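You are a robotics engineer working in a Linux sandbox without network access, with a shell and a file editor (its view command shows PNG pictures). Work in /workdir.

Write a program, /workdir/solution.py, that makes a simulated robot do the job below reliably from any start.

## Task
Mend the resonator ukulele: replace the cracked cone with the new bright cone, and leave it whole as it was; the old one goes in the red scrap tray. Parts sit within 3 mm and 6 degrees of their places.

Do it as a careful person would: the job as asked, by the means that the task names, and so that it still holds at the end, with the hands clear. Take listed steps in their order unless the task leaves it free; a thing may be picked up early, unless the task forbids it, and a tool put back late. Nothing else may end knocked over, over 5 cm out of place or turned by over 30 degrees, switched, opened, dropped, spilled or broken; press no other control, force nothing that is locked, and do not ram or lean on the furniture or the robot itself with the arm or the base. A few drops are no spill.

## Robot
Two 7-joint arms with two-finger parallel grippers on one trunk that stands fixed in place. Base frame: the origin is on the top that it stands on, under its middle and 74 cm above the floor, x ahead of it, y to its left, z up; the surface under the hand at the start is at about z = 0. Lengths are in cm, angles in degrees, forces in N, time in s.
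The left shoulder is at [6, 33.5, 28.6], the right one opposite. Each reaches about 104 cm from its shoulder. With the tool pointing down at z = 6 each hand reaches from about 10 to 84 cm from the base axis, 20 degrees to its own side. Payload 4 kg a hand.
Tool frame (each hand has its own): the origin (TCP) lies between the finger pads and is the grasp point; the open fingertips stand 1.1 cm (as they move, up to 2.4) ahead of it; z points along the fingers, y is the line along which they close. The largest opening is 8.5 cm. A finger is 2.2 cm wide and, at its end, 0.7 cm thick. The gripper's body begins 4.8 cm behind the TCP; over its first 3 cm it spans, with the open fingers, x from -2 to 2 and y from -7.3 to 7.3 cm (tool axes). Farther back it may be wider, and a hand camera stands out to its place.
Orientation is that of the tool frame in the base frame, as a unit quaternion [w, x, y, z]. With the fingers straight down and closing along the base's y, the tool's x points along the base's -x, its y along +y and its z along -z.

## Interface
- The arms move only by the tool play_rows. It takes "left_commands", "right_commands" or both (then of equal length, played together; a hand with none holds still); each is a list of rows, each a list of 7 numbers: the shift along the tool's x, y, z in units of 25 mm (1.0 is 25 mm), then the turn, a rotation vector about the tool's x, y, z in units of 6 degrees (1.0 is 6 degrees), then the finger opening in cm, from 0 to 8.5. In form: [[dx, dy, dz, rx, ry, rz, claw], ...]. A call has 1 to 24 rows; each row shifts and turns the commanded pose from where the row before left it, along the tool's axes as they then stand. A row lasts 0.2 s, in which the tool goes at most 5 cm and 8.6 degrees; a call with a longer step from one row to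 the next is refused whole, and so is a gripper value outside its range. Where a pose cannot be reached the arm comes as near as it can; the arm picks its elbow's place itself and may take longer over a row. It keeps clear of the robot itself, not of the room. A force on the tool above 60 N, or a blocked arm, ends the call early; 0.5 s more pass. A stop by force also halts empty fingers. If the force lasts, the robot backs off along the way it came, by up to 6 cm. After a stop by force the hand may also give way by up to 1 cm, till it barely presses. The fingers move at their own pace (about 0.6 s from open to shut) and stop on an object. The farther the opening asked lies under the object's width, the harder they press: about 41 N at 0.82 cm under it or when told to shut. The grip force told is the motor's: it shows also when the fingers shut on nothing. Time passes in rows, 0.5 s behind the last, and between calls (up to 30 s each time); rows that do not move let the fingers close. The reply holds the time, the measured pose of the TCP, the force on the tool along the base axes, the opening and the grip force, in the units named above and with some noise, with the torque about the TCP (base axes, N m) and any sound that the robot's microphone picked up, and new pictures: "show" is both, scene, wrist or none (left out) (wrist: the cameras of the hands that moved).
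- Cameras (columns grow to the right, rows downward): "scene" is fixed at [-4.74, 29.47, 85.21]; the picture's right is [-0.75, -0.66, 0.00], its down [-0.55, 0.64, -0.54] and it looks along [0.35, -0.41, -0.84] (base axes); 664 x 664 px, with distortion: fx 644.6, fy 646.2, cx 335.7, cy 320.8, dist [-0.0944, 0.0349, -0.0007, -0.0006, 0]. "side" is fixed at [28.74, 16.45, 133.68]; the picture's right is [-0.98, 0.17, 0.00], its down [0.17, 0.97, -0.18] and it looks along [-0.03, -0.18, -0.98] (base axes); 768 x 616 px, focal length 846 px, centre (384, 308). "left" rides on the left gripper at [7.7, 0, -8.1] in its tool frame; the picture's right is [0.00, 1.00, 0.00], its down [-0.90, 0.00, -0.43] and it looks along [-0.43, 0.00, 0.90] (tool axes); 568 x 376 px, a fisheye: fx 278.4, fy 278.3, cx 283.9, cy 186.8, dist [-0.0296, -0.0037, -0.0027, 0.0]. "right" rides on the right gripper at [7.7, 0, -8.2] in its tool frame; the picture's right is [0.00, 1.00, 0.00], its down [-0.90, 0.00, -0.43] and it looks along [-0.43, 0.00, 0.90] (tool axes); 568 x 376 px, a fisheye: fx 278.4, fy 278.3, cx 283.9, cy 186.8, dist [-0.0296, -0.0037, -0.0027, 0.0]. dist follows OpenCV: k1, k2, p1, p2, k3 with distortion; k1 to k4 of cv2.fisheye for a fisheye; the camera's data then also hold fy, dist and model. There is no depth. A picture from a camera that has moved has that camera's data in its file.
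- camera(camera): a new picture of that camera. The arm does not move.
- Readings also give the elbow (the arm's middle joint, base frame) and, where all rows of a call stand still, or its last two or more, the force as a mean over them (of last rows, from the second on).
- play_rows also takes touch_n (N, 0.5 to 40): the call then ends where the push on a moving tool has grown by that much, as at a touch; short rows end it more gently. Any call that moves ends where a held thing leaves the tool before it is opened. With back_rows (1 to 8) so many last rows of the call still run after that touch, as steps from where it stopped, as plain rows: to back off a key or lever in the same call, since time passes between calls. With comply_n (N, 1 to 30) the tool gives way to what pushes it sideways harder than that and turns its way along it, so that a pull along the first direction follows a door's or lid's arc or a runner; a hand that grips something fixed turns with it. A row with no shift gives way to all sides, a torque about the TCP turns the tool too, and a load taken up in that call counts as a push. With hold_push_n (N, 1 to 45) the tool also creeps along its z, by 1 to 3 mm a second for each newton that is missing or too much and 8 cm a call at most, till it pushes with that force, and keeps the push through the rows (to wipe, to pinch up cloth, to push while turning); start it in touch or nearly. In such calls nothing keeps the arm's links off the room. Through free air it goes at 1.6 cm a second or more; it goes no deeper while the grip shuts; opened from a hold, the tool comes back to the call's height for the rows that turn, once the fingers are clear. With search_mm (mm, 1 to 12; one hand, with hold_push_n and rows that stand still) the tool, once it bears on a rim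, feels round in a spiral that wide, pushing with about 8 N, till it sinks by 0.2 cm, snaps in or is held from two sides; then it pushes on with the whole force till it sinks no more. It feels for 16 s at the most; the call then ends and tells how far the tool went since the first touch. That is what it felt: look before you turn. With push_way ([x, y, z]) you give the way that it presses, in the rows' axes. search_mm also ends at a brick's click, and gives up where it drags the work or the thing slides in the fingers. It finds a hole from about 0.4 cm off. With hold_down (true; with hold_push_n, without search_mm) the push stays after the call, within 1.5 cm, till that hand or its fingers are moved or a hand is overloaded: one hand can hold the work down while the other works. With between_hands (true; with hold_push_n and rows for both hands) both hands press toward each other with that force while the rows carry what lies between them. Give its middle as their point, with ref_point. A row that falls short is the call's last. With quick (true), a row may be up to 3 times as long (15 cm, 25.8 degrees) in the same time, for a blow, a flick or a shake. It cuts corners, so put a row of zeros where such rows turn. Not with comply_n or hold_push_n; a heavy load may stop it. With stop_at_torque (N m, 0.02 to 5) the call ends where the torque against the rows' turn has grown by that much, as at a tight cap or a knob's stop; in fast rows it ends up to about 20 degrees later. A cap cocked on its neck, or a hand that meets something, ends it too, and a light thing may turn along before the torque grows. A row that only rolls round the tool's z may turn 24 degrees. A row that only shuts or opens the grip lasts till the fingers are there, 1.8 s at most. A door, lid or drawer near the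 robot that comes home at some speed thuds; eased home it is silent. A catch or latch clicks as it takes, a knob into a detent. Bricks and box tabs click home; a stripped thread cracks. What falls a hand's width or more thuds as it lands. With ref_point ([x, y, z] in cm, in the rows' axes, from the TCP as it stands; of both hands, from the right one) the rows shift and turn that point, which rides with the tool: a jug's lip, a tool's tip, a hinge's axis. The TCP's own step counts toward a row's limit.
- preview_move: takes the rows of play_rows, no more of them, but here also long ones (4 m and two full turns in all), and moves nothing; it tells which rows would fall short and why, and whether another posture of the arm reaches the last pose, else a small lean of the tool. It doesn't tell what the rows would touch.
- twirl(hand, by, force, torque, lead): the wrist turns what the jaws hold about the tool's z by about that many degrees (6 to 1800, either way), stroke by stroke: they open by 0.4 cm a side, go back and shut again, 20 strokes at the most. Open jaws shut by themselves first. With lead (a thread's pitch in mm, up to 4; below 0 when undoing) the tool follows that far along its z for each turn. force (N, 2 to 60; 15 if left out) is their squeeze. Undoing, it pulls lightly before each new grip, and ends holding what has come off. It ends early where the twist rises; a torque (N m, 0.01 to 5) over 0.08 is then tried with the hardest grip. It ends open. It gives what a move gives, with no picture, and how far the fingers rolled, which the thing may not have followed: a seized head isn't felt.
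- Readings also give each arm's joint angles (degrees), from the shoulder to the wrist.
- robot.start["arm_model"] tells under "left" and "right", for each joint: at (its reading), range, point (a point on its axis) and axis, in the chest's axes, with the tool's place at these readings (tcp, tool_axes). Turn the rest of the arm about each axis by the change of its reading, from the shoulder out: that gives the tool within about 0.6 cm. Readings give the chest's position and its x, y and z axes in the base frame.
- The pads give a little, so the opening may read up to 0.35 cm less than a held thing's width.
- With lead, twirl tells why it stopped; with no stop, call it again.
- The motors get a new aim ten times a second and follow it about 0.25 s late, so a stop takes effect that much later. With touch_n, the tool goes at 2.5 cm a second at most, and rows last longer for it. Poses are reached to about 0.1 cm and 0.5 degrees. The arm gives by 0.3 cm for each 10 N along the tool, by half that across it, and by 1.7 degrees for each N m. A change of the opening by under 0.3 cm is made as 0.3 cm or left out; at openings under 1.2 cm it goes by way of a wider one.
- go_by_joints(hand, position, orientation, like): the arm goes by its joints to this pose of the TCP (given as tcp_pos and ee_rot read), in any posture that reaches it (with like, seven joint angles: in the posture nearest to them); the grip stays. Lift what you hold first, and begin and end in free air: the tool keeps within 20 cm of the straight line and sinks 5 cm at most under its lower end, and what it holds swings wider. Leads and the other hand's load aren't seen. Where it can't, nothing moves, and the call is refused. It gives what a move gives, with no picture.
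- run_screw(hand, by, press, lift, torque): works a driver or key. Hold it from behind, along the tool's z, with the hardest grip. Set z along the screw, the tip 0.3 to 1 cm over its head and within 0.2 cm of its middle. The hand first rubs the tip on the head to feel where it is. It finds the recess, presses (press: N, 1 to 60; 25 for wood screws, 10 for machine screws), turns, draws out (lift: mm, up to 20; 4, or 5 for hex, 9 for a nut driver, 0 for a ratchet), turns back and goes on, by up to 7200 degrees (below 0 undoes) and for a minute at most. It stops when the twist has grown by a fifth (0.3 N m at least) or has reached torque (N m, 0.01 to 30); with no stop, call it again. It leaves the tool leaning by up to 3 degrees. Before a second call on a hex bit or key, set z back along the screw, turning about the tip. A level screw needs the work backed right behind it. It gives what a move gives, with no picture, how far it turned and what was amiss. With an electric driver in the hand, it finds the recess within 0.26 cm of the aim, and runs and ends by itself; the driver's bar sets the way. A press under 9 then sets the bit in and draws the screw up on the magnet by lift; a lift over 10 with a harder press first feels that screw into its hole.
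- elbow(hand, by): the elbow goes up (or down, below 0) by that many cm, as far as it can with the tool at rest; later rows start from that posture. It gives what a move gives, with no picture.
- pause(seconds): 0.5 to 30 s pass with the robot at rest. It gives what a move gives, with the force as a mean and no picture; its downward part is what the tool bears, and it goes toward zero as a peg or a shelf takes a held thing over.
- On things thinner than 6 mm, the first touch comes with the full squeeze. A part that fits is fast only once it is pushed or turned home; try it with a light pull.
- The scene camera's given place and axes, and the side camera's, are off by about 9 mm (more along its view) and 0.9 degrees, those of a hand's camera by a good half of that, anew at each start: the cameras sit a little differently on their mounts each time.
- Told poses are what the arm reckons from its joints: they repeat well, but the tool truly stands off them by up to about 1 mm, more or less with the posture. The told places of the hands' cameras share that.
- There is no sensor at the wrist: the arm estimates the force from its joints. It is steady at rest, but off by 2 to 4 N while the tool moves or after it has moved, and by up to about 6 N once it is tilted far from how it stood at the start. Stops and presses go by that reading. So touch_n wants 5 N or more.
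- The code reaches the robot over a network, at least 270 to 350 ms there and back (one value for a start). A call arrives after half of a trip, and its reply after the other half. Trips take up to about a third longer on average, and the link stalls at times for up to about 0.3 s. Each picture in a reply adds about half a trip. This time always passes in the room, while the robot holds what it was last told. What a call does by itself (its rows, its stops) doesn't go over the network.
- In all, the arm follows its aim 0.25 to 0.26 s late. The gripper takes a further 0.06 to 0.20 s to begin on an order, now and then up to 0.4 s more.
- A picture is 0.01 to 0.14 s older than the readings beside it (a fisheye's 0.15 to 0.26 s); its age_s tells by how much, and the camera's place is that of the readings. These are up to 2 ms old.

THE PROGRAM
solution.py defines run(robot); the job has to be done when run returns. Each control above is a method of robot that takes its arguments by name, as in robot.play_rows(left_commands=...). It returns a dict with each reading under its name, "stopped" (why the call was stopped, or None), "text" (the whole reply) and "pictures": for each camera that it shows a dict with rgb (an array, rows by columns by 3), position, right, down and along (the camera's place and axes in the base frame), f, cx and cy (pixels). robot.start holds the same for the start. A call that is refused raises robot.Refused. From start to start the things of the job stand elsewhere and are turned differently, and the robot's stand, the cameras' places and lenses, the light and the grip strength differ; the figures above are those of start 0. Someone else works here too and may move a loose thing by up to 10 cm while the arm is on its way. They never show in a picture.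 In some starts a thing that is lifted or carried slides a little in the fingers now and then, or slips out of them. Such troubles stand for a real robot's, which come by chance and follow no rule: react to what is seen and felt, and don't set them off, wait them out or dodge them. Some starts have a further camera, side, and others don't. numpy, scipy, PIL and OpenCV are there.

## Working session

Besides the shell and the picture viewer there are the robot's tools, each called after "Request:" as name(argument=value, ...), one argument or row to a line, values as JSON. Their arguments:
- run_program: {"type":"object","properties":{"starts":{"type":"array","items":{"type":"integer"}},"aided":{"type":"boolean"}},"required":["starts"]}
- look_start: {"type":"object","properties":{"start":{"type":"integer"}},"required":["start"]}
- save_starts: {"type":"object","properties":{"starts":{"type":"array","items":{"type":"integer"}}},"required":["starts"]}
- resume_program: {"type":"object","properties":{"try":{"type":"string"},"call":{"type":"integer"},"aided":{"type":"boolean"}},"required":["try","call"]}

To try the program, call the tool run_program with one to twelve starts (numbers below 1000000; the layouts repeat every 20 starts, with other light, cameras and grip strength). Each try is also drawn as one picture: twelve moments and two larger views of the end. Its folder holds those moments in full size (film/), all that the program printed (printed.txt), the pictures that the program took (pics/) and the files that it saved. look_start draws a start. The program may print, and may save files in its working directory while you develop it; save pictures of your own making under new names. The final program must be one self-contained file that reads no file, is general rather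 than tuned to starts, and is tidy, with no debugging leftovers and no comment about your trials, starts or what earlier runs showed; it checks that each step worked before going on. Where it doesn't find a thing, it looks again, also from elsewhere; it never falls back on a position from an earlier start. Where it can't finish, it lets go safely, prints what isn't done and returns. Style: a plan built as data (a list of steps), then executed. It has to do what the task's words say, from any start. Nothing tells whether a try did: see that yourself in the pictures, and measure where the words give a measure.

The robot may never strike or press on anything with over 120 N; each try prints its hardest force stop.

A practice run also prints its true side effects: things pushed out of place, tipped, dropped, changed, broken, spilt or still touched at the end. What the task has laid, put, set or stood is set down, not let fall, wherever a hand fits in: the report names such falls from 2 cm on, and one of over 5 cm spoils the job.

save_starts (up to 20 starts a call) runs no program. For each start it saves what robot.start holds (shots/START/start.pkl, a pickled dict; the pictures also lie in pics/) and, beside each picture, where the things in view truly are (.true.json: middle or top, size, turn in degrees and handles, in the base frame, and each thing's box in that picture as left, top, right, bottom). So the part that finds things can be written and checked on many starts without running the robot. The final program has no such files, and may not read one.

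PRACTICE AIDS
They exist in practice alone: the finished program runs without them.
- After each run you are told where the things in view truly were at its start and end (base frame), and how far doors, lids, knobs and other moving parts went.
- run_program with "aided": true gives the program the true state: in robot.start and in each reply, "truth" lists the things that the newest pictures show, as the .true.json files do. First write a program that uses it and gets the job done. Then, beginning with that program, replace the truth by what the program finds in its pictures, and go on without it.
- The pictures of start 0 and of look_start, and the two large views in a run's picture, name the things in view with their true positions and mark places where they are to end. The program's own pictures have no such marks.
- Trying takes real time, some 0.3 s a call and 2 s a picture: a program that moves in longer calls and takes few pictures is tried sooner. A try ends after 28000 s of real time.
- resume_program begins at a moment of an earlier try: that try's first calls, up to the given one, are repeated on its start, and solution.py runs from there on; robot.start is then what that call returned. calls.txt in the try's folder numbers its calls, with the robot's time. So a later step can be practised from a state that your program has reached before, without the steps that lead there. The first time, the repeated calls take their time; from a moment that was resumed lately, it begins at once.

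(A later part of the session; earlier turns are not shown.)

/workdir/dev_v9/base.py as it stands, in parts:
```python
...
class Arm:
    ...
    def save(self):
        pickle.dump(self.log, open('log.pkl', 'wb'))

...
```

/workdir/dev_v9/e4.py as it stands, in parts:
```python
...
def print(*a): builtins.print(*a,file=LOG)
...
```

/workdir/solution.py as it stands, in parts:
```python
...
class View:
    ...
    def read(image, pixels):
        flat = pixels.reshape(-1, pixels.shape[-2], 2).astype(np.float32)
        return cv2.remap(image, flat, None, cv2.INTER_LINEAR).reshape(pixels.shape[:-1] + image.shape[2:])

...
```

View /workdir/tmp/a.png

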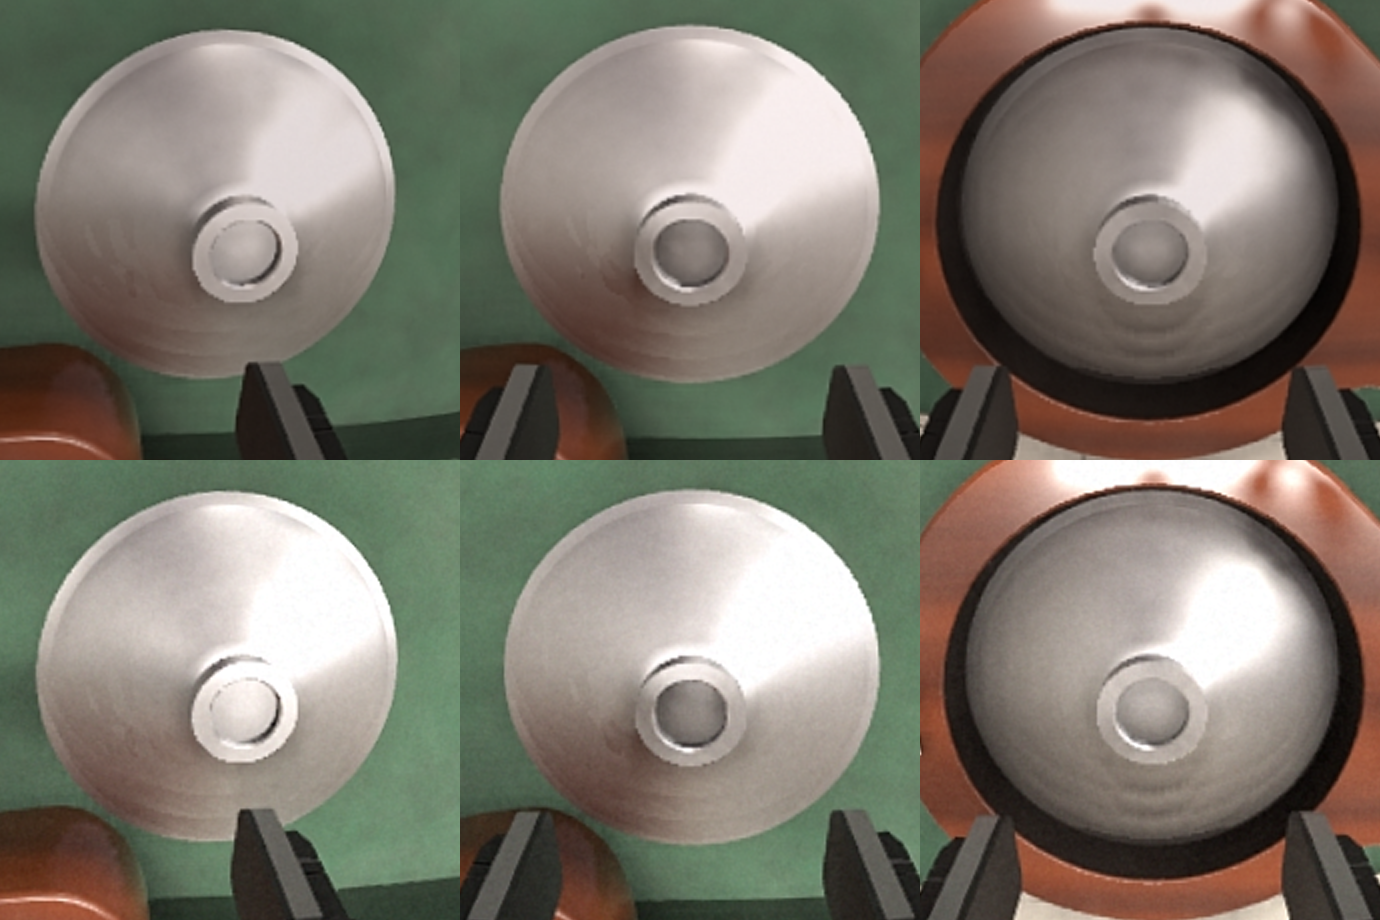

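View /workdir/runs/060_start617/film.png

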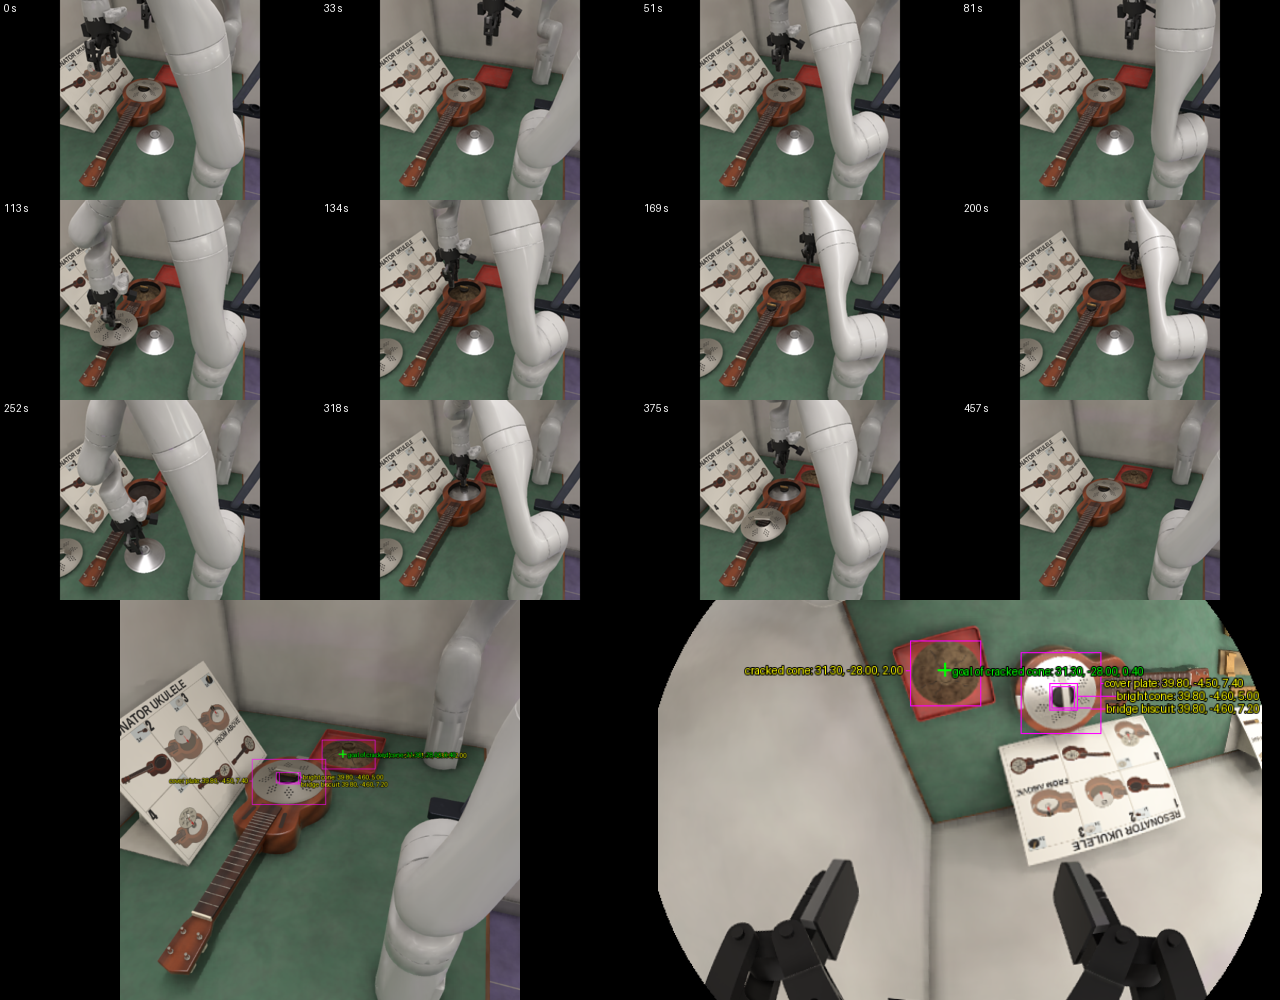

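```bash
cd /workdir && cmp solution.py solution_clean_v9.py && echo same && wc -l solution.py && grep -n -i -E "open\(|pickle|truth|imwrite|np\.save|np\.load|debug|hook" solution.py | head; python3 -c "import ast;ast.parse(open('solution.py').read());print('parses')"; ls | head -80
```

```text
same
1512 solution.py
parses
__pycache__
build.sh
dev
dev_v1
dev_v2
dev_v3
dev_v4
dev_v5
dev_v6
dev_v7
dev_v8
dev_v9
pics
runs
shots
solution.py
solution_clean_v7.py
solution_clean_v9.py
start0
tmp
```

Request:
run_program(
  starts=[702,703,704,705,706,707,708,709,720,721,733,738],
)

```text
start 702: the program ran to its end; ended at 429 s after 224 calls; force stops 0; side effects: none; picture: runs/061_start702/film.png
truly, at the start (base frame, cm): bright cone middle [22.3, 11.5, 1.6], turned -90.0 degrees; bridge biscuit middle [34.8, -9.5, 7.2], turned -90.0 degrees; cover plate middle [34.8, -9.5, 7.4], turned -90.0 degrees; cracked cone middle [34.8, -9.5, 5.0], turned -90.0 degrees; red scrap tray top [26.3, -33.0, 0.4], turned 90.0 degrees; ukulele leaflet middle [57.0, -2.9, 13.3], turned -89.0 degrees; resonator ukulele middle [34.8, 9.5, 3.5], turned -90.0 degrees; red scrap tray middle [26.3, -33.0, 1.0], turned -90.0 degrees
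truly, at the end (base frame, cm): bright cone middle [34.7, -9.5, 5.0], turned -90.0 degrees; bridge biscuit middle [34.8, -9.5, 7.2], turned -90.0 degrees; cover plate middle [34.7, -9.5, 7.4], turned -91.0 degrees; cracked cone middle [26.3, -33.3, 2.0], turned -89.0 degrees; red scrap tray top [26.3, -33.0, 0.4], turned 90.0 degrees
done: clear the view
done: adjust the hand cameras on the cover plate
done: find the things and the free room
done: lift off the cover plate
done: lift off the biscuit
done: lay the cracked cone in the red tray
done: set the bright cone in the well
done: set the biscuit on the cone
done: put the cover plate back
done: press the cover plate home
done: take the hands away

start 703: the program ran to its end; ended at 412 s after 221 calls; force stops 0; side effects: none; picture: runs/061_start703/film.png
truly, at the start (base frame, cm): bright cone middle [27.3, 16.5, 1.6], turned -90.0 degrees; bridge biscuit middle [39.8, -4.5, 7.2], turned -90.0 degrees; cover plate middle [39.8, -4.5, 7.4], turned -90.0 degrees; cracked cone middle [39.8, -4.5, 5.0], turned -90.0 degrees; red scrap tray top [31.3, -28.0, 0.4], turned 90.0 degrees; resonator ukulele middle [39.8, 14.5, 3.5], turned -90.0 degrees; ukulele leaflet middle [62.4, -1.4, 13.3], turned -91.0 degrees; red scrap tray middle [31.3, -28.0, 1.0], turned -90.0 degrees
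truly, at the end (base frame, cm): bright cone middle [39.7, -4.6, 5.0], turned -90.0 degrees; bridge biscuit middle [39.7, -4.6, 7.2], turned -90.0 degrees; cover plate middle [39.8, -4.5, 7.4], turned -90.0 degrees; cracked cone middle [31.3, -28.2, 2.0], turned -105.0 degrees; red scrap tray top [31.3, -28.0, 0.4], turned 90.0 degrees
done: clear the view
done: adjust the hand cameras on the cover plate
done: find the things and the free room
done: lift off the cover plate
done: lift off the biscuit
done: lay the cracked cone in the red tray
done: set the bright cone in the well
done: set the biscuit on the cone
done: put the cover plate back
done: press the cover plate home
done: take the hands away

start 704: the program ran to its end; ended at 400 s after 221 calls; force stops 0; side effects: none; picture: runs/061_start704/film.png
truly, at the start (base frame, cm): bright cone middle [27.3, 16.5, 1.6], turned -90.0 degrees; bridge biscuit middle [39.8, -4.5, 7.2], turned -90.0 degrees; cover plate middle [39.8, -4.5, 7.4], turned -90.0 degrees; cracked cone middle [39.8, -4.5, 5.0], turned -90.0 degrees; red scrap tray top [31.3, -28.0, 0.4], turned 90.0 degrees; resonator ukulele middle [39.8, 14.5, 3.5], turned -90.0 degrees; red scrap tray middle [31.3, -28.0, 1.0], turned -90.0 degrees; ukulele leaflet middle [62.4, -0.4, 13.3], turned -93.0 degrees
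truly, at the end (base frame, cm): bright cone middle [39.8, -4.4, 5.0], turned -90.0 degrees; bridge biscuit middle [39.8, -4.5, 7.2], turned -90.0 degrees; cover plate middle [39.8, -4.5, 7.4], turned -90.0 degrees; cracked cone middle [31.3, -28.1, 2.0], turned -90.0 degrees; red scrap tray top [31.3, -28.0, 0.4], turned 90.0 degrees
done: clear the view
done: adjust the hand cameras on the cover plate
done: find the things and the free room
done: lift off the cover plate
done: lift off the biscuit
done: lay the cracked cone in the red tray
done: set the bright cone in the well
done: set the biscuit on the cone
done: put the cover plate back
done: press the cover plate home
done: take the hands away

start 705: the program ran to its end; ended at 482 s after 263 calls; force stops 0; side effects: none; picture: runs/061_start705/film.png
truly, at the start (base frame, cm): bright cone middle [27.3, 16.5, 1.6], turned -90.0 degrees; bridge biscuit middle [39.8, -4.5, 7.2], turned -90.0 degrees; cover plate middle [39.8, -4.5, 7.4], turned -90.0 degrees; cracked cone middle [39.8, -4.5, 5.0], turned -90.0 degrees; red scrap tray top [31.3, -28.0, 0.4], turned 90.0 degrees; ukulele leaflet middle [62.4, 3.5, 13.3], turned -90.0 degrees; resonator ukulele middle [39.8, 14.5, 3.5], turned -90.0 degrees; red scrap tray middle [31.3, -28.0, 1.0], turned -90.0 degrees
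truly, at the end (base frame, cm): bright cone middle [39.8, -4.6, 5.0], turned -90.0 degrees; bridge biscuit middle [39.8, -4.6, 7.2], turned -90.0 degrees; cover plate middle [39.8, -4.5, 7.4], turned -90.0 degrees; cracked cone middle [31.3, -28.4, 2.0], turned -110.0 degrees; red scrap tray top [31.3, -28.0, 0.4], turned 90.0 degrees
done: clear the view
done: adjust the hand cameras on the cover plate
done: find the things and the free room
done: lift off the cover plate
done: lift off the biscuit
done: lay the cracked cone in the red tray
done: set the bright cone in the well
setback (set the biscuit on the cone): the biscuit slipped out of the fingers
done: recover from the setback
done: set the biscuit on the cone
done: put the cover plate back
done: press the cover plate home
done: take the hands away

start 706: the program ran to its end; ended at 565 s after 310 calls; force stops 0; side effects: none; picture: runs/061_start706/film.png
truly, at the start (base frame, cm): bright cone middle [17.3, 16.5, 1.6], turned -90.0 degrees; bridge biscuit middle [29.8, -4.5, 7.2], turned -90.0 degrees; cover plate middle [29.8, -4.5, 7.4], turned -90.0 degrees; cracked cone middle [29.8, -4.5, 5.0], turned -90.0 degrees; red scrap tray top [21.3, -28.0, 0.4], turned 90.0 degrees; ukulele leaflet middle [53.2, 2.1, 13.3], turned -91.0 degrees; resonator ukulele middle [29.8, 14.5, 3.5], turned -90.0 degrees; red scrap tray middle [21.3, -28.0, 1.0], turned -90.0 degrees
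truly, at the end (base frame, cm): bright cone middle [29.9, -4.6, 5.0], turned -92.0 degrees; bridge biscuit middle [29.9, -4.6, 7.2], turned -90.0 degrees; cover plate middle [29.8, -4.5, 7.4], turned -90.0 degrees; cracked cone middle [21.3, -28.0, 2.0], turned -94.0 degrees; red scrap tray top [21.3, -28.0, 0.4], turned 90.0 degrees
done: clear the view
done: adjust the hand cameras on the cover plate
done: find the things and the free room
done: lift off the cover plate
done: lift off the biscuit
done: lay the cracked cone in the red tray
done: set the bright cone in the well
done: set the biscuit on the cone
setback (put the cover plate back): the biscuit does not sit in its place
done: recover from the setback
done: set the biscuit on the cone
done: put the cover plate back
done: press the cover plate home
done: take the hands away

start 707: the program ran to its end; ended at 425 s after 233 calls; force stops 0; side effects: none; picture: runs/061_start707/film.png
truly, at the start (base frame, cm): bright cone middle [27.3, 16.5, 1.6], turned -90.0 degrees; bridge biscuit middle [39.8, -4.5, 7.2], turned -90.0 degrees; cover plate middle [39.8, -4.5, 7.4], turned -90.0 degrees; cracked cone middle [39.8, -4.5, 5.0], turned -90.0 degrees; red scrap tray top [31.3, -28.0, 0.4], turned 90.0 degrees; ukulele leaflet middle [61.5, -10.4, 13.3], turned -90.0 degrees; resonator ukulele middle [39.8, 14.5, 3.5], turned -90.0 degrees; red scrap tray middle [31.3, -28.0, 1.0], turned -90.0 degrees
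truly, at the end (base frame, cm): bright cone middle [39.8, -4.6, 5.0], turned -90.0 degrees; bridge biscuit middle [39.9, -4.7, 7.2], turned -90.0 degrees; cover plate middle [39.8, -4.5, 7.4], turned -90.0 degrees; cracked cone middle [31.3, -28.4, 2.0], turned -105.0 degrees; red scrap tray top [31.3, -28.0, 0.4], turned 90.0 degrees
done: clear the view
done: adjust the hand cameras on the cover plate
done: find the things and the free room
done: lift off the cover plate
done: lift off the biscuit
done: lay the cracked cone in the red tray
done: set the bright cone in the well
done: set the biscuit on the cone
done: put the cover plate back
done: press the cover plate home
done: take the hands away

start 708: the program ran to its end; ended at 416 s after 224 calls; force stops 0; side effects: none; picture: runs/061_start708/film.png
truly, at the start (base frame, cm): bright cone middle [27.3, 16.5, 1.6], turned -90.0 degrees; bridge biscuit middle [39.8, -4.5, 7.2], turned -90.0 degrees; cover plate middle [39.8, -4.5, 7.4], turned -90.0 degrees; cracked cone middle [39.8, -4.5, 5.0], turned -90.0 degrees; red scrap tray top [31.3, -28.0, 0.4], turned 90.0 degrees; red scrap tray middle [31.3, -28.0, 1.0], turned -90.0 degrees; resonator ukulele middle [39.8, 14.5, 3.5], turned -90.0 degrees; ukulele leaflet middle [62.0, -4.0, 13.3], turned -89.0 degrees
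truly, at the end (base frame, cm): bright cone middle [39.8, -4.5, 5.0], turned -91.0 degrees; bridge biscuit middle [39.8, -4.4, 7.2], turned -90.0 degrees; cover plate middle [39.8, -4.5, 7.4], turned -90.0 degrees; cracked cone middle [31.3, -28.0, 2.0], turned -105.0 degrees; red scrap tray top [31.3, -28.0, 0.4], turned 90.0 degrees
done: clear the view
done: adjust the hand cameras on the cover plate
done: find the things and the free room
done: lift off the cover plate
done: lift off the biscuit
done: lay the cracked cone in the red tray
done: set the bright cone in the well
done: set the biscuit on the cone
done: put the cover plate back
done: press the cover plate home
done: take the hands away

start 709: the program ran to its end; ended at 465 s after 239 calls; force stops 0; side effects: none; picture: runs/061_start709/film.png
truly, at the start (base frame, cm): bright cone middle [22.3, 11.5, 1.6], turned -90.0 degrees; bridge biscuit middle [34.8, -9.5, 7.2], turned -90.0 degrees; cover plate middle [34.8, -9.5, 7.4], turned -90.0 degrees; cracked cone middle [34.8, -9.5, 5.0], turned -90.0 degrees; red scrap tray top [26.3, -33.0, 0.4], turned 90.0 degrees; ukulele leaflet middle [57.2, -2.4, 13.3], turned -92.0 degrees; red scrap tray middle [26.3, -33.0, 1.0], turned -90.0 degrees; resonator ukulele middle [34.8, 9.5, 3.5], turned -90.0 degrees
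truly, at the end (base frame, cm): bright cone middle [34.9, -9.5, 5.0], turned -86.0 degrees; bridge biscuit middle [34.9, -9.5, 7.2], turned -90.0 degrees; cover plate middle [34.8, -9.4, 7.4], turned -90.0 degrees; cracked cone middle [26.1, -34.4, 2.0], turned -90.0 degrees; red scrap tray top [26.3, -33.0, 0.4], turned 90.0 degrees
done: clear the view
done: adjust the hand cameras on the cover plate
done: find the things and the free room
done: lift off the cover plate
done: lift off the biscuit
done: lay the cracked cone in the red tray
done: set the bright cone in the well
done: set the biscuit on the cone
done: put the cover plate back
done: press the cover plate home
done: take the hands away

start 720: the program ran to its end; ended at 388 s after 217 calls; force stops 0; side effects: none; picture: runs/061_start720/film.png
truly, at the start (base frame, cm): bright cone middle [27.3, 16.5, 1.6], turned -90.0 degrees; bridge biscuit middle [39.8, -4.5, 7.2], turned -90.0 degrees; cover plate middle [39.8, -4.5, 7.4], turned -90.0 degrees; cracked cone middle [39.8, -4.5, 5.0], turned -90.0 degrees; red scrap tray top [31.3, -28.0, 0.4], turned 90.0 degrees; red scrap tray middle [31.3, -28.0, 1.0], turned -90.0 degrees; resonator ukulele middle [39.8, 14.5, 3.5], turned -90.0 degrees; ukulele leaflet middle [62.6, 2.9, 13.3], turned -91.0 degrees
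truly, at the end (base frame, cm): bright cone middle [39.8, -4.6, 5.0], turned -90.0 degrees; bridge biscuit middle [39.8, -4.6, 7.2], turned -90.0 degrees; cover plate middle [39.8, -4.5, 7.4], turned -90.0 degrees; cracked cone middle [31.3, -28.0, 2.0], turned -90.0 degrees; red scrap tray top [31.3, -28.0, 0.4], turned 90.0 degrees
done: clear the view
done: adjust the hand cameras on the cover plate
done: find the things and the free room
done: lift off the cover plate
done: lift off the biscuit
done: lay the cracked cone in the red tray
done: set the bright cone in the well
done: set the biscuit on the cone
done: put the cover plate back
done: press the cover plate home
done: take the hands away

start 721: the program ran to its end; ended at 391 s after 216 calls; force stops 0; side effects: none; picture: runs/061_start721/film.png
truly, at the start (base frame, cm): bright cone middle [27.3, 11.5, 1.6], turned -90.0 degrees; bridge biscuit middle [39.8, -9.5, 7.2], turned -90.0 degrees; cover plate middle [39.8, -9.5, 7.4], turned -90.0 degrees; cracked cone middle [39.8, -9.5, 5.0], turned -90.0 degrees; red scrap tray top [31.3, -33.0, 0.4], turned 90.0 degrees; ukulele leaflet middle [61.7, 3.9, 13.3], turned -89.0 degrees; resonator ukulele middle [39.8, 9.5, 3.5], turned -90.0 degrees; red scrap tray middle [31.3, -33.0, 1.0], turned -90.0 degrees
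truly, at the end (base frame, cm): bright cone middle [39.7, -9.5, 5.0], turned -94.0 degrees; bridge biscuit middle [39.7, -9.5, 7.2], turned -90.0 degrees; cover plate middle [39.8, -9.5, 7.4], turned -90.0 degrees; cracked cone middle [31.4, -33.0, 2.0], turned -90.0 degrees; red scrap tray top [31.3, -33.0, 0.4], turned 90.0 degrees
done: clear the view
done: adjust the hand cameras on the cover plate
done: find the things and the free room
done: lift off the cover plate
done: lift off the biscuit
done: lay the cracked cone in the red tray
done: set the bright cone in the well
done: set the biscuit on the cone
done: put the cover plate back
done: press the cover plate home
done: take the hands away

start 733: the program ran to its end; ended at 416 s after 222 calls; force stops 0; side effects: none; picture: runs/061_start733/film.png
truly, at the start (base frame, cm): bright cone middle [27.3, 11.5, 1.6], turned -90.0 degrees; bridge biscuit middle [39.8, -9.5, 7.2], turned -90.0 degrees; cover plate middle [39.8, -9.5, 7.4], turned -90.0 degrees; cracked cone middle [39.8, -9.5, 5.0], turned -90.0 degrees; red scrap tray top [31.3, -33.0, 0.4], turned 90.0 degrees; ukulele leaflet middle [62.0, -2.7, 13.3], turned -92.0 degrees; resonator ukulele middle [39.8, 9.5, 3.5], turned -90.0 degrees; red scrap tray middle [31.3, -33.0, 1.0], turned -90.0 degrees
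truly, at the end (base frame, cm): bright cone middle [39.7, -9.4, 5.0], turned -90.0 degrees; bridge biscuit middle [39.7, -9.5, 7.2], turned -90.0 degrees; cover plate middle [39.8, -9.5, 7.4], turned -90.0 degrees; cracked cone middle [31.5, -31.9, 2.0], turned -86.0 degrees; red scrap tray top [31.3, -33.0, 0.4], turned 90.0 degrees
done: clear the view
done: adjust the hand cameras on the cover plate
done: find the things and the free room
done: lift off the cover plate
done: lift off the biscuit
done: lay the cracked cone in the red tray
done: set the bright cone in the well
done: set the biscuit on the cone
done: put the cover plate back
done: press the cover plate home
done: take the hands away

start 738: the program ran to its end; ended at 416 s after 221 calls; force stops 0; side effects: none; picture: runs/061_start738/film.png
truly, at the start (base frame, cm): bright cone middle [27.3, 16.5, 1.6], turned -90.0 degrees; bridge biscuit middle [39.8, -4.5, 7.2], turned -90.0 degrees; cover plate middle [39.8, -4.5, 7.4], turned -90.0 degrees; cracked cone middle [39.8, -4.5, 5.0], turned -90.0 degrees; red scrap tray top [31.3, -28.0, 0.4], turned 90.0 degrees; resonator ukulele middle [39.8, 14.5, 3.5], turned -90.0 degrees; red scrap tray middle [31.3, -28.0, 1.0], turned -90.0 degrees; ukulele leaflet middle [63.7, 2.0, 13.3], turned -90.0 degrees
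truly, at the end (base frame, cm): bright cone middle [39.7, -4.5, 5.0], turned -91.0 degrees; bridge biscuit middle [39.7, -4.5, 7.2], turned -90.0 degrees; cover plate middle [39.8, -4.5, 7.4], turned -90.0 degrees; cracked cone middle [31.2, -28.4, 2.0], turned -105.0 degrees; red scrap tray top [31.3, -28.0, 0.4], turned 90.0 degrees
done: clear the view
done: adjust the hand cameras on the cover plate
done: find the things and the free room
done: lift off the cover plate
done: lift off the biscuit
done: lay the cracked cone in the red tray
done: set the bright cone in the well
done: set the biscuit on the cone
done: put the cover plate back
done: press the cover plate home
done: take the hands away
```

View /workdir/runs/061_start706/film.png

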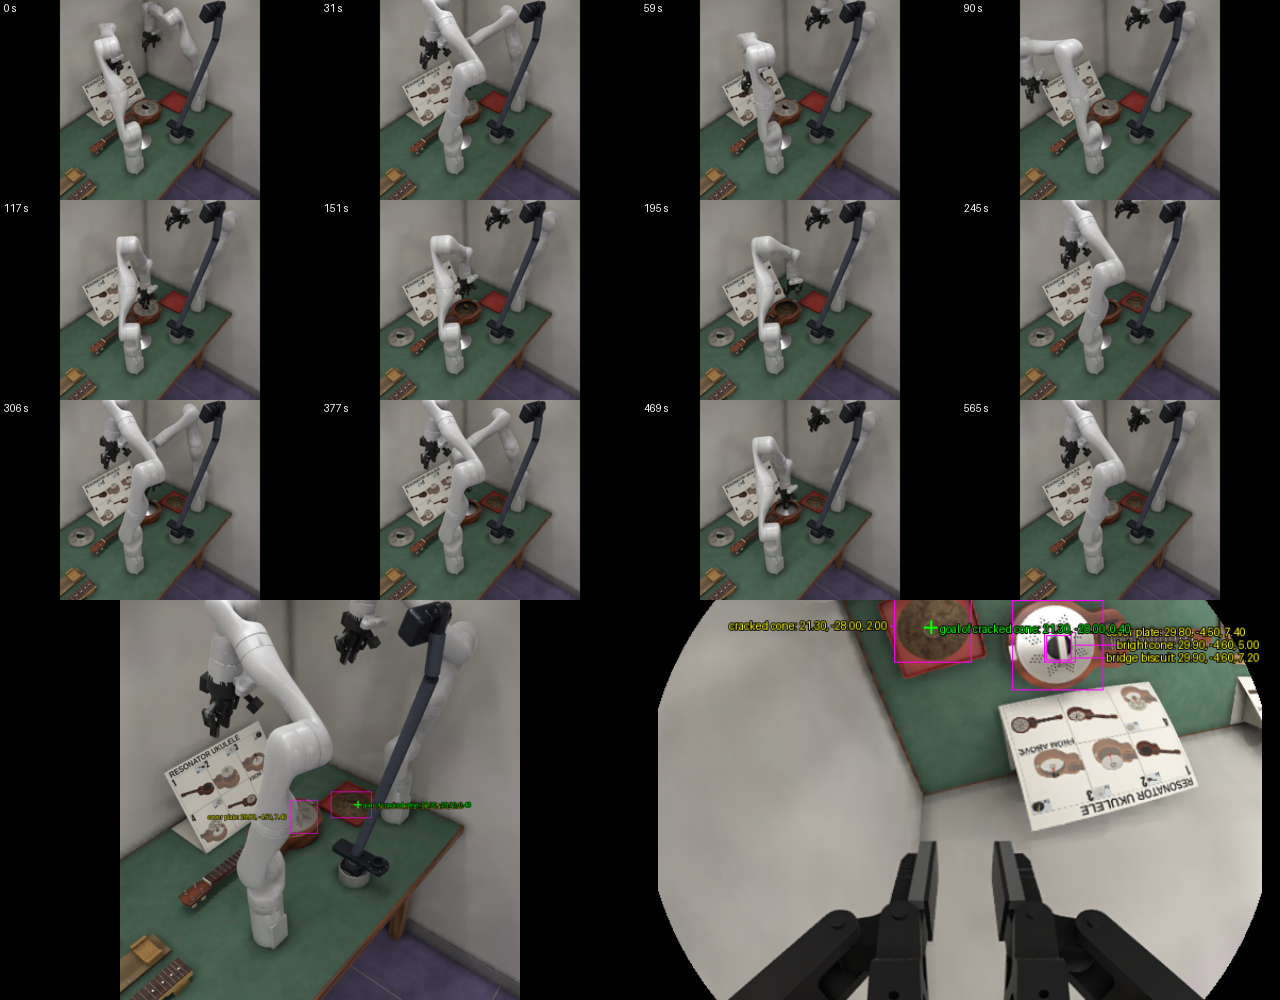

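View /workdir/runs/061_start705/film.png

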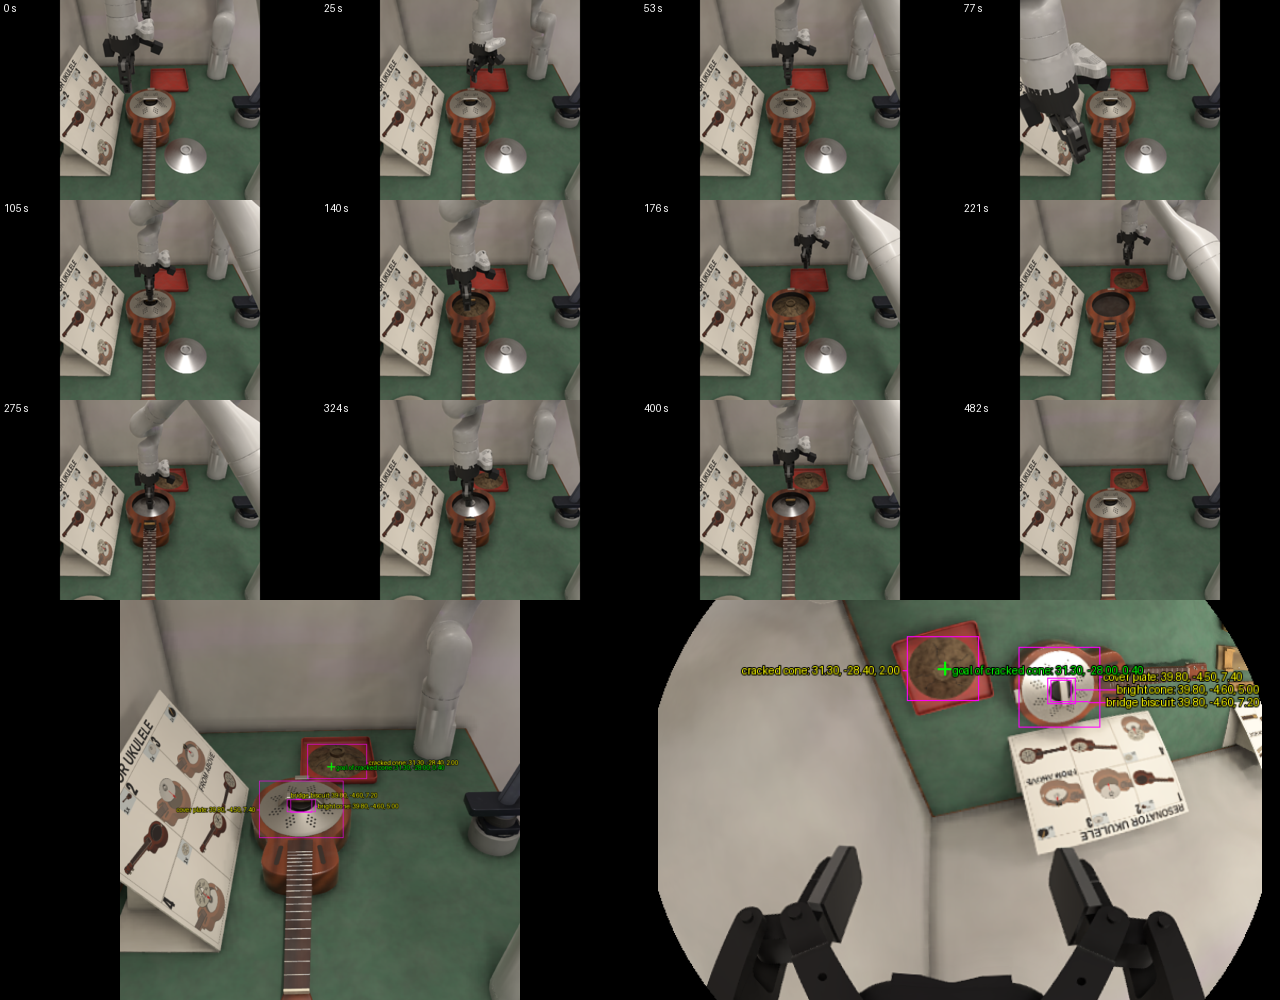

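```bash
cd /workdir && ls runs/061_start706 runs/061_start706/pics | head -150; grep -n "does not sit in its place" -B25 -A5 solution.py | head -120; sed -n 150,260p runs/061_start706/calls.txt | cut -c1-170
```

```text
runs/061_start706:
calls.txt
film
film.png
pics
printed.txt
solution.py

runs/061_start706/pics:
000_left.json
000_left.png
000_right.json
000_right.png
000_scene.json
000_scene.png
000_side.json
000_side.png
013_right.json
013_right.png
016_right.json
016_right.png
018_right.json
018_right.png
021_right.json
021_right.png
023_right.json
023_right.png
035_left.json
035_left.png
038_left.json
038_left.png
040_left.json
040_left.png
043_left.json
043_left.png
045_left.json
045_left.png
049_left.json
049_left.png
052_left.json
052_left.png
056_left.json
056_left.png
061_left.json
061_left.png
064_left.json
064_left.png
066_left.json
066_left.png
072_left.json
072_left.png
076_left.json
076_left.png
080_left.json
080_left.png
087_left.json
087_left.png
093_left.json
093_left.png
095_left.json
095_left.png
098_left.json
098_left.png
110_left.json
110_left.png
113_left.json
113_left.png
115_left.json
115_left.png
120_left.json
120_left.png
122_left.json
122_left.png
124_left.json
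124_left.png
130_left.json
130_left.png
132_left.json
132_left.png
136_left.json
136_left.png
143_left.json
143_left.png
146_left.json
146_left.png
155_right.json
155_right.png
157_right.json
157_right.png
162_right.json
162_right.png
164_right.json
164_right.png
166_right.json
166_right.png
172_right.json
172_right.png
174_right.json
174_right.png
177_right.json
177_right.png
185_right.json
185_right.png
187_right.json
187_right.png
190_right.json
190_right.png
192_right.json
192_right.png
196_right.json
196_right.png
198_right.json
198_right.png
201_right.json
201_right.png
241_right.json
241_right.png
243_right.json
243_right.png
253_left.json
253_left.png
255_left.json
255_left.png
259_left.json
259_left.png
261_left.json
261_left.png
263_left.json
263_left.png
275_left.json
275_left.png
277_left.json
277_left.png
279_left.json
279_left.png
284_left.json
284_left.png
286_left.json
286_left.png
288_left.json
288_left.png
301_left.json
301_left.png
303_left.json
303_left.png
305_left.json
305_left.png
307_left.json
307_left.png
313_left.json
4-the red tray, and the bright cone, the biscuit and the plate are stacked back into the well.
5-Lengths are in cm and angles in degrees, in the robot's base frame unless said otherwise.
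6-"""
7-from collections import Counter, namedtuple
8-from dataclasses import dataclass, replace
9-from functools import cached_property
10-from itertools import product
11-
12-import cv2
13-import numpy as np
14-from scipy import ndimage
15-from scipy.spatial.transform import Rotation
16-
17-UP = np.array([0.0, 0.0, 1.0])
18-HANDS = ("left", "right")
19-
20-
21-class Trouble(Exception):
22-    """A step did not work out; the message tells why."""
23-
24-
25-class Unseated(Trouble):
26-    """A part that an earlier step put in is not in its seat."""
27-
28-    def __init__(self, part):
29:        super().__init__(f"the {part.name} does not sit in its place")
30-        self.part = part
31-
32-
33-# ------------------------------------------------------------------------------------ poses
34-
--
1417-        goal = self.take(part, lambda: self.parking(part))
1418-        self.put(goal)
1419-        if not self.spot(part, [self.arm.look()]) or self.places[part].apart(goal) > 2.0:
1420-            raise Trouble(f"the {part.name} does not lie where it was put")
1421-
1422-    def scrap(self, part):
1423-        def goals():
1424-            return self.spins(part, self.places[TRAY].p + TRAY_FLOOR * UP)
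1425-
1426-        self.inspect(TRAY, self.choose(part, goals()).arm)
1427-        self.put(self.take(part, goals))
1428-        views = self.inspect(TRAY, self.arm)
1429-        off = self.spot(part, views) and self.places[TRAY].inverse() * self.places[part]
1430-        if not off or np.abs(off.p - TRAY_FLOOR * UP).max() > 1.3 or off.tilt > 5:
1431-            raise Trouble(f"the {part.name} does not lie flat in the tray")
1432-
1433-    def seat(self, part):
1434-        if flat_length(self.places[part].p - self.places[UKULELE].p) < WELL_RADIUS + part.radius + 1.0:
1435-            self.set_aside(part)
1436-        base = SEATS[part].base
1437-        views = self.inspect(UKULELE, self.choose(part, self.seats(part)).arm)
1438-        if base and not self.seated(base, views):
1439-            raise Unseated(base)
1440-        self.put(self.take(part, lambda: self.seats(part)), SEATS[part].sink)
1441-        if not self.seated(part, self.look_twice(self.arm, self.arm.aim)):
1442:            raise Trouble(f"the {part.name} does not sit in its place")
1443-
1444-    def press_home(self, part):
1445-        """Push on the middle of the strap with shut fingers until the plate snaps in."""
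1446-        arm, pose = self.arm, self.places[part]
1447-        tools = [pose * hand_down([0, 0, part.height + fingertip(0.0)], yaw) for yaw in (0, 180)]
150 294.4 s play_rows
151 295.6 s play_rows
152 297.6 s play_rows
153 299.9 s play_rows
154 300.2 s camera
155 302.4 s play_rows
156 302.8 s camera
157 305.5 s play_rows
158 305.8 s camera
159 308.2 s play_rows
160 308.6 s camera
161 311.9 s play_rows
162 313.3 s play_rows
163 315.4 s play_rows
164 315.7 s camera
165 318.1 s play_rows
166 318.4 s camera
167 321.9 s play_rows
168 322.2 s camera
169 323.6 s play_rows
170 325.4 s play_rows
171 326.8 s play_rows
172 328.3 s play_rows
173 331.6 s play_rows
174 332.6 s play_rows
175 334.8 s play_rows
176 336.1 s play_rows
177 337.1 s play_rows
178 338.9 s play_rows
179 340.2 s play_rows
180 341.2 s play_rows
181 342.4 s play_rows
182 343.4 s play_rows
183 345.8 s play_rows
184 347.1 s play_rows
185 348.1 s play_rows
186 350.4 s play_rows
187 351.7 s play_rows
188 352.7 s play_rows
189 355.0 s play_rows
190 356.3 s play_rows
191 357.3 s play_rows
192 359.3 s play_rows
193 360.5 s play_rows
194 361.5 s play_rows
195 362.6 s play_rows
196 363.6 s play_rows
197 366.0 s play_rows
198 367.3 s play_rows
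199 368.3 s play_rows
200 370.6 s play_rows
201 371.7 s play_rows
202 372.9 s play_rows
203 374.9 s play_rows
204 377.2 s play_rows
205 377.5 s camera
206 379.9 s play_rows
207 380.3 s camera
208 383.5 s play_rows
209 385.9 s go_by_joints
210 387.5 s go_by_joints
211 389.4 s go_by_joints
212 391.0 s go_by_joints
213 392.9 s go_by_joints
214 395.6 s go_by_joints
215 400.3 s play_rows
216 400.6 s camera
217 403.8 s play_rows
218 404.1 s camera
219 406.7 s play_rows
220 408.3 s play_rows
221 410.4 s play_rows
222 410.7 s camera
223 413.1 s play_rows
224 413.5 s camera
225 416.8 s play_rows
226 417.1 s camera
227 418.5 s play_rows
228 420.5 s play_rows
229 421.7 s play_rows
230 423.2 s play_rows
231 426.8 s play_rows
232 427.8 s play_rows
233 430.3 s play_rows
234 431.3 s play_rows
235 432.8 s play_rows
236 434.8 s play_rows
237 435.1 s camera
238 438.9 s play_rows
239 439.2 s camera
240 441.6 s play_rows
241 442.0 s camera
242 445.4 s play_rows
243 446.6 s play_rows
244 448.9 s play_rows
245 449.2 s camera
246 451.6 s play_rows
247 452.0 s camera
248 455.3 s play_rows
249 455.6 s camera
250 457.0 s play_rows
251 458.7 s play_rows
252 460.1 s play_rows
253 461.5 s play_rows
254 464.8 s play_rows
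255 465.9 s play_rows
256 469.0 s play_rows
257 470.0 s play_rows
258 471.2 s play_rows
259 473.3 s play_rows
260 475.5 s play_rows
```

```bash
cd /workdir && python3 - <<'E'
from PIL import Image, ImageDraw
import json
names=['196_right','201_right','241_right','243_right','253_left','255_left','259_left','275_left','279_left']
W,H=568,376
im=Image.new('RGB',(W*3,H*3))
for i,n in enumerate(names):
    p=Image.open(f'runs/061_start706/pics/{n}.png').convert('RGB')
    ImageDraw.Draw(p).text((5,5),n,fill=(255,255,0))
    im.paste(p,((i%3)*W,(i//3)*H))
im.save('tmp/r061_706.png')
E
grep -n "def seated" -A22 solution.py; grep -n "def put" -A75 solution.py | head -150
```

```text
1366:    def seated(self, part, views):
1367-        if not self.spot(part, views):
1368-            return False
1369-        off = self.seat_of(part).inverse() * self.places[part]
1370-        turned = abs(wrap(off.yaw, part.period)) if part.period else 0.0
1371-        return max(flat_length(off.p), abs(off.p[2]), part.radius * np.radians(off.tilt)) < 0.28 and turned < 4.0
1372-
1373-    # -------------------------------------------------------------------------------- steps
1374-
1375-    def clear_view(self):
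1376-        for arm in self.arms:
1377-            x, y, z = arm.aim.p
1378-            arm.move(Pose([x, np.clip(y, -30, 30), z], arm.aim.R))
1379-        self.arms[0].swing(REST_JOINTS)
1380-
1381-    def adjust_cameras(self):
1382-        for arm in self.arms[::-1]:
1383-            for tool in LOOKOUTS[arm.hand]:
1384-                self.go(arm, tool)
1385-                cover = find([arm.look()], COVER, self.places.get(COVER, level(*tool.p[:2], 0.0)), 60.0)
1386-                if cover is not None:
1387-                    break
1388-            else:
1257:    def put(self, goal, sink=0.0):
1258-        """Set the held part down at the goal; where it stays on the rim of a seat, try closely round that."""
1259-        arm, part, heights = self.arm, self.arm.holding, {}
1260-        arm.move(*self.bench.way(arm, goal * arm.hold.inverse()), step=2.0)
1261-        for place in [goal] + [goal.shifted(by) for by in circle(0.22, 0, 6) if sink]:
1262-            heights[place] = self.lower(place, sink)
1263-            if heights[place] < (0.3 if sink else 0.9):
1264-                return self.release()
1265-            arm.move(arm.aim.shifted(UP), step=0.5)
1266-        # A part that has slid down in the fingers unseen seems to rest high even in its place.
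1267-        lowest = min(heights, key=heights.get)
1268-        if heights[lowest] > 0.9 or self.lower(lowest, sink) > 0.9:
1269-            raise Trouble(f"the {part.name} does not go down into its place")
1270-        self.release()
1271-
1272-    def release(self):
1273-        arm, part = self.arm, self.arm.holding
1274-        arm.holding, self.places[part] = None, arm.tool * arm.hold
1275-        arm.move(arm.aim.shifted(0.1 * UP))
1276-        arm.jaws(max(part.opening, arm.held_width + 2.0))
1277-        arm.move(arm.aim.backed(HOVER), step=1.5)
1278-
1279-    def free_hand(self):
1280-        """Set down what is still held, close by if there is room, and back off."""
1281-        arm = self.arm
1282-        if arm is None:
1283-            return
1284-        arm.move(*arm.way_back, step=1.5)
1285-        if arm.aim.tilt < 135:
1286-            arm.swing_to(LOOKOUTS[arm.hand][0])
1287-        if arm.holding:
1288-            try:
1289-                goals = self.endings(arm, arm.holding, arm.hold, self.parking(arm.holding))
1290-                self.put(next(goal for _, goal in goals if reaches(arm, goal * arm.hold.inverse())))
1291-            except (Trouble, StopIteration):
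1292-                if arm.holding:
1293-                    arm.move(arm.aim.at_height(2.0), step=0.3, touch=TOUCH)
1294-                    self.release()
1295-        if arm.aim.p[2] < 16.0:
1296-            arm.move(arm.aim.at_height(16.0), step=1.5)
1297-
1298-    def topple(self):
1299-        """Sweep the shut fingertips across the top of the leaning biscuit, so that it lies down on its saddle."""
1300-        pose = self.places[LEANING]
1301-        ends = [pose((0, y, LEANING.height - 1.3)) + fingertip(0.0) * UP for y in (3.0, -2.5)]
1302-        sweeps = [[hand_down(end, pose.yaw + yaw) for end in ends] for yaw in range(0, 360, 90)]
1303-        options = [(arm, sweep) for arm, sweep in product(self.arms, sweeps) if reaches(arm, sweep[0])]
1304-        if not options:
1305-            raise Trouble("no hand gets to the leaning biscuit")
1306-        arm, (start, end) = min(options, key=lambda option: self.strains(*option, LEANING).sum())
1307-        self.go(arm, start.backed(HOVER))
1308-        arm.jaws(0.0)
1309-        arm.move(start, step=0.8, touch=TOUCH)
1310-        arm.move(end.at_height(arm.aim.p[2]), step=0.3, touch=TOUCH)
1311-        arm.move(arm.aim.backed(HOVER), step=1.5)
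1312-        self.places[UPTURNED] = self.places.pop(LEANING).shifted(pose.R @ (0, -1.5, 0))
1313-
1314-    def turn_over(self):
1315-        """Pass the upturned biscuit to the other hand, which takes its rim from the far side with crossed jaws."""
1316-        self.take(UPTURNED, lambda: [(0.0, self.places[UPTURNED])])
1317-        giver, taker = self.arm, self.idle_arm()
1318-        hold = Pose(giver.hold.p, tilt_onto(-giver.hold.R[:, 2]) @ turn("y", 180))
1319-        pose = Pose(MEETING, turn("x", -90 * giver.chain.side))
1320-        offers = [pose.spun(angle) * hold.inverse() for angle in (90, -90)]
1321-        tools = {giver: max(offers, key=lambda tool: round(tool.backed(WRIST).p[2])), taker: pose * FAR_SIDE}
1322-        self.go(giver, LOOKOUTS[giver.hand][0])
1323-        try:
1324-            giver.swing_to(tools[giver])
1325-            taker.jaws(UPTURNED.width + 2.0)
1326-            taker.swing_to(tools[taker].backed(5.0))
1327-            taker.move(tools[taker], step=0.8)
1328-            if not taker.grip(UPTURNED, pose * Pose(BISCUIT.height * UP, turn("x", 180))):
1329-                raise Trouble("the biscuit did not change hands")
1330-            self.arm, giver.holding, taker.holding = taker, None, BISCUIT
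1331-            self.places[BISCUIT] = self.places.pop(UPTURNED)
1332-        finally:
```

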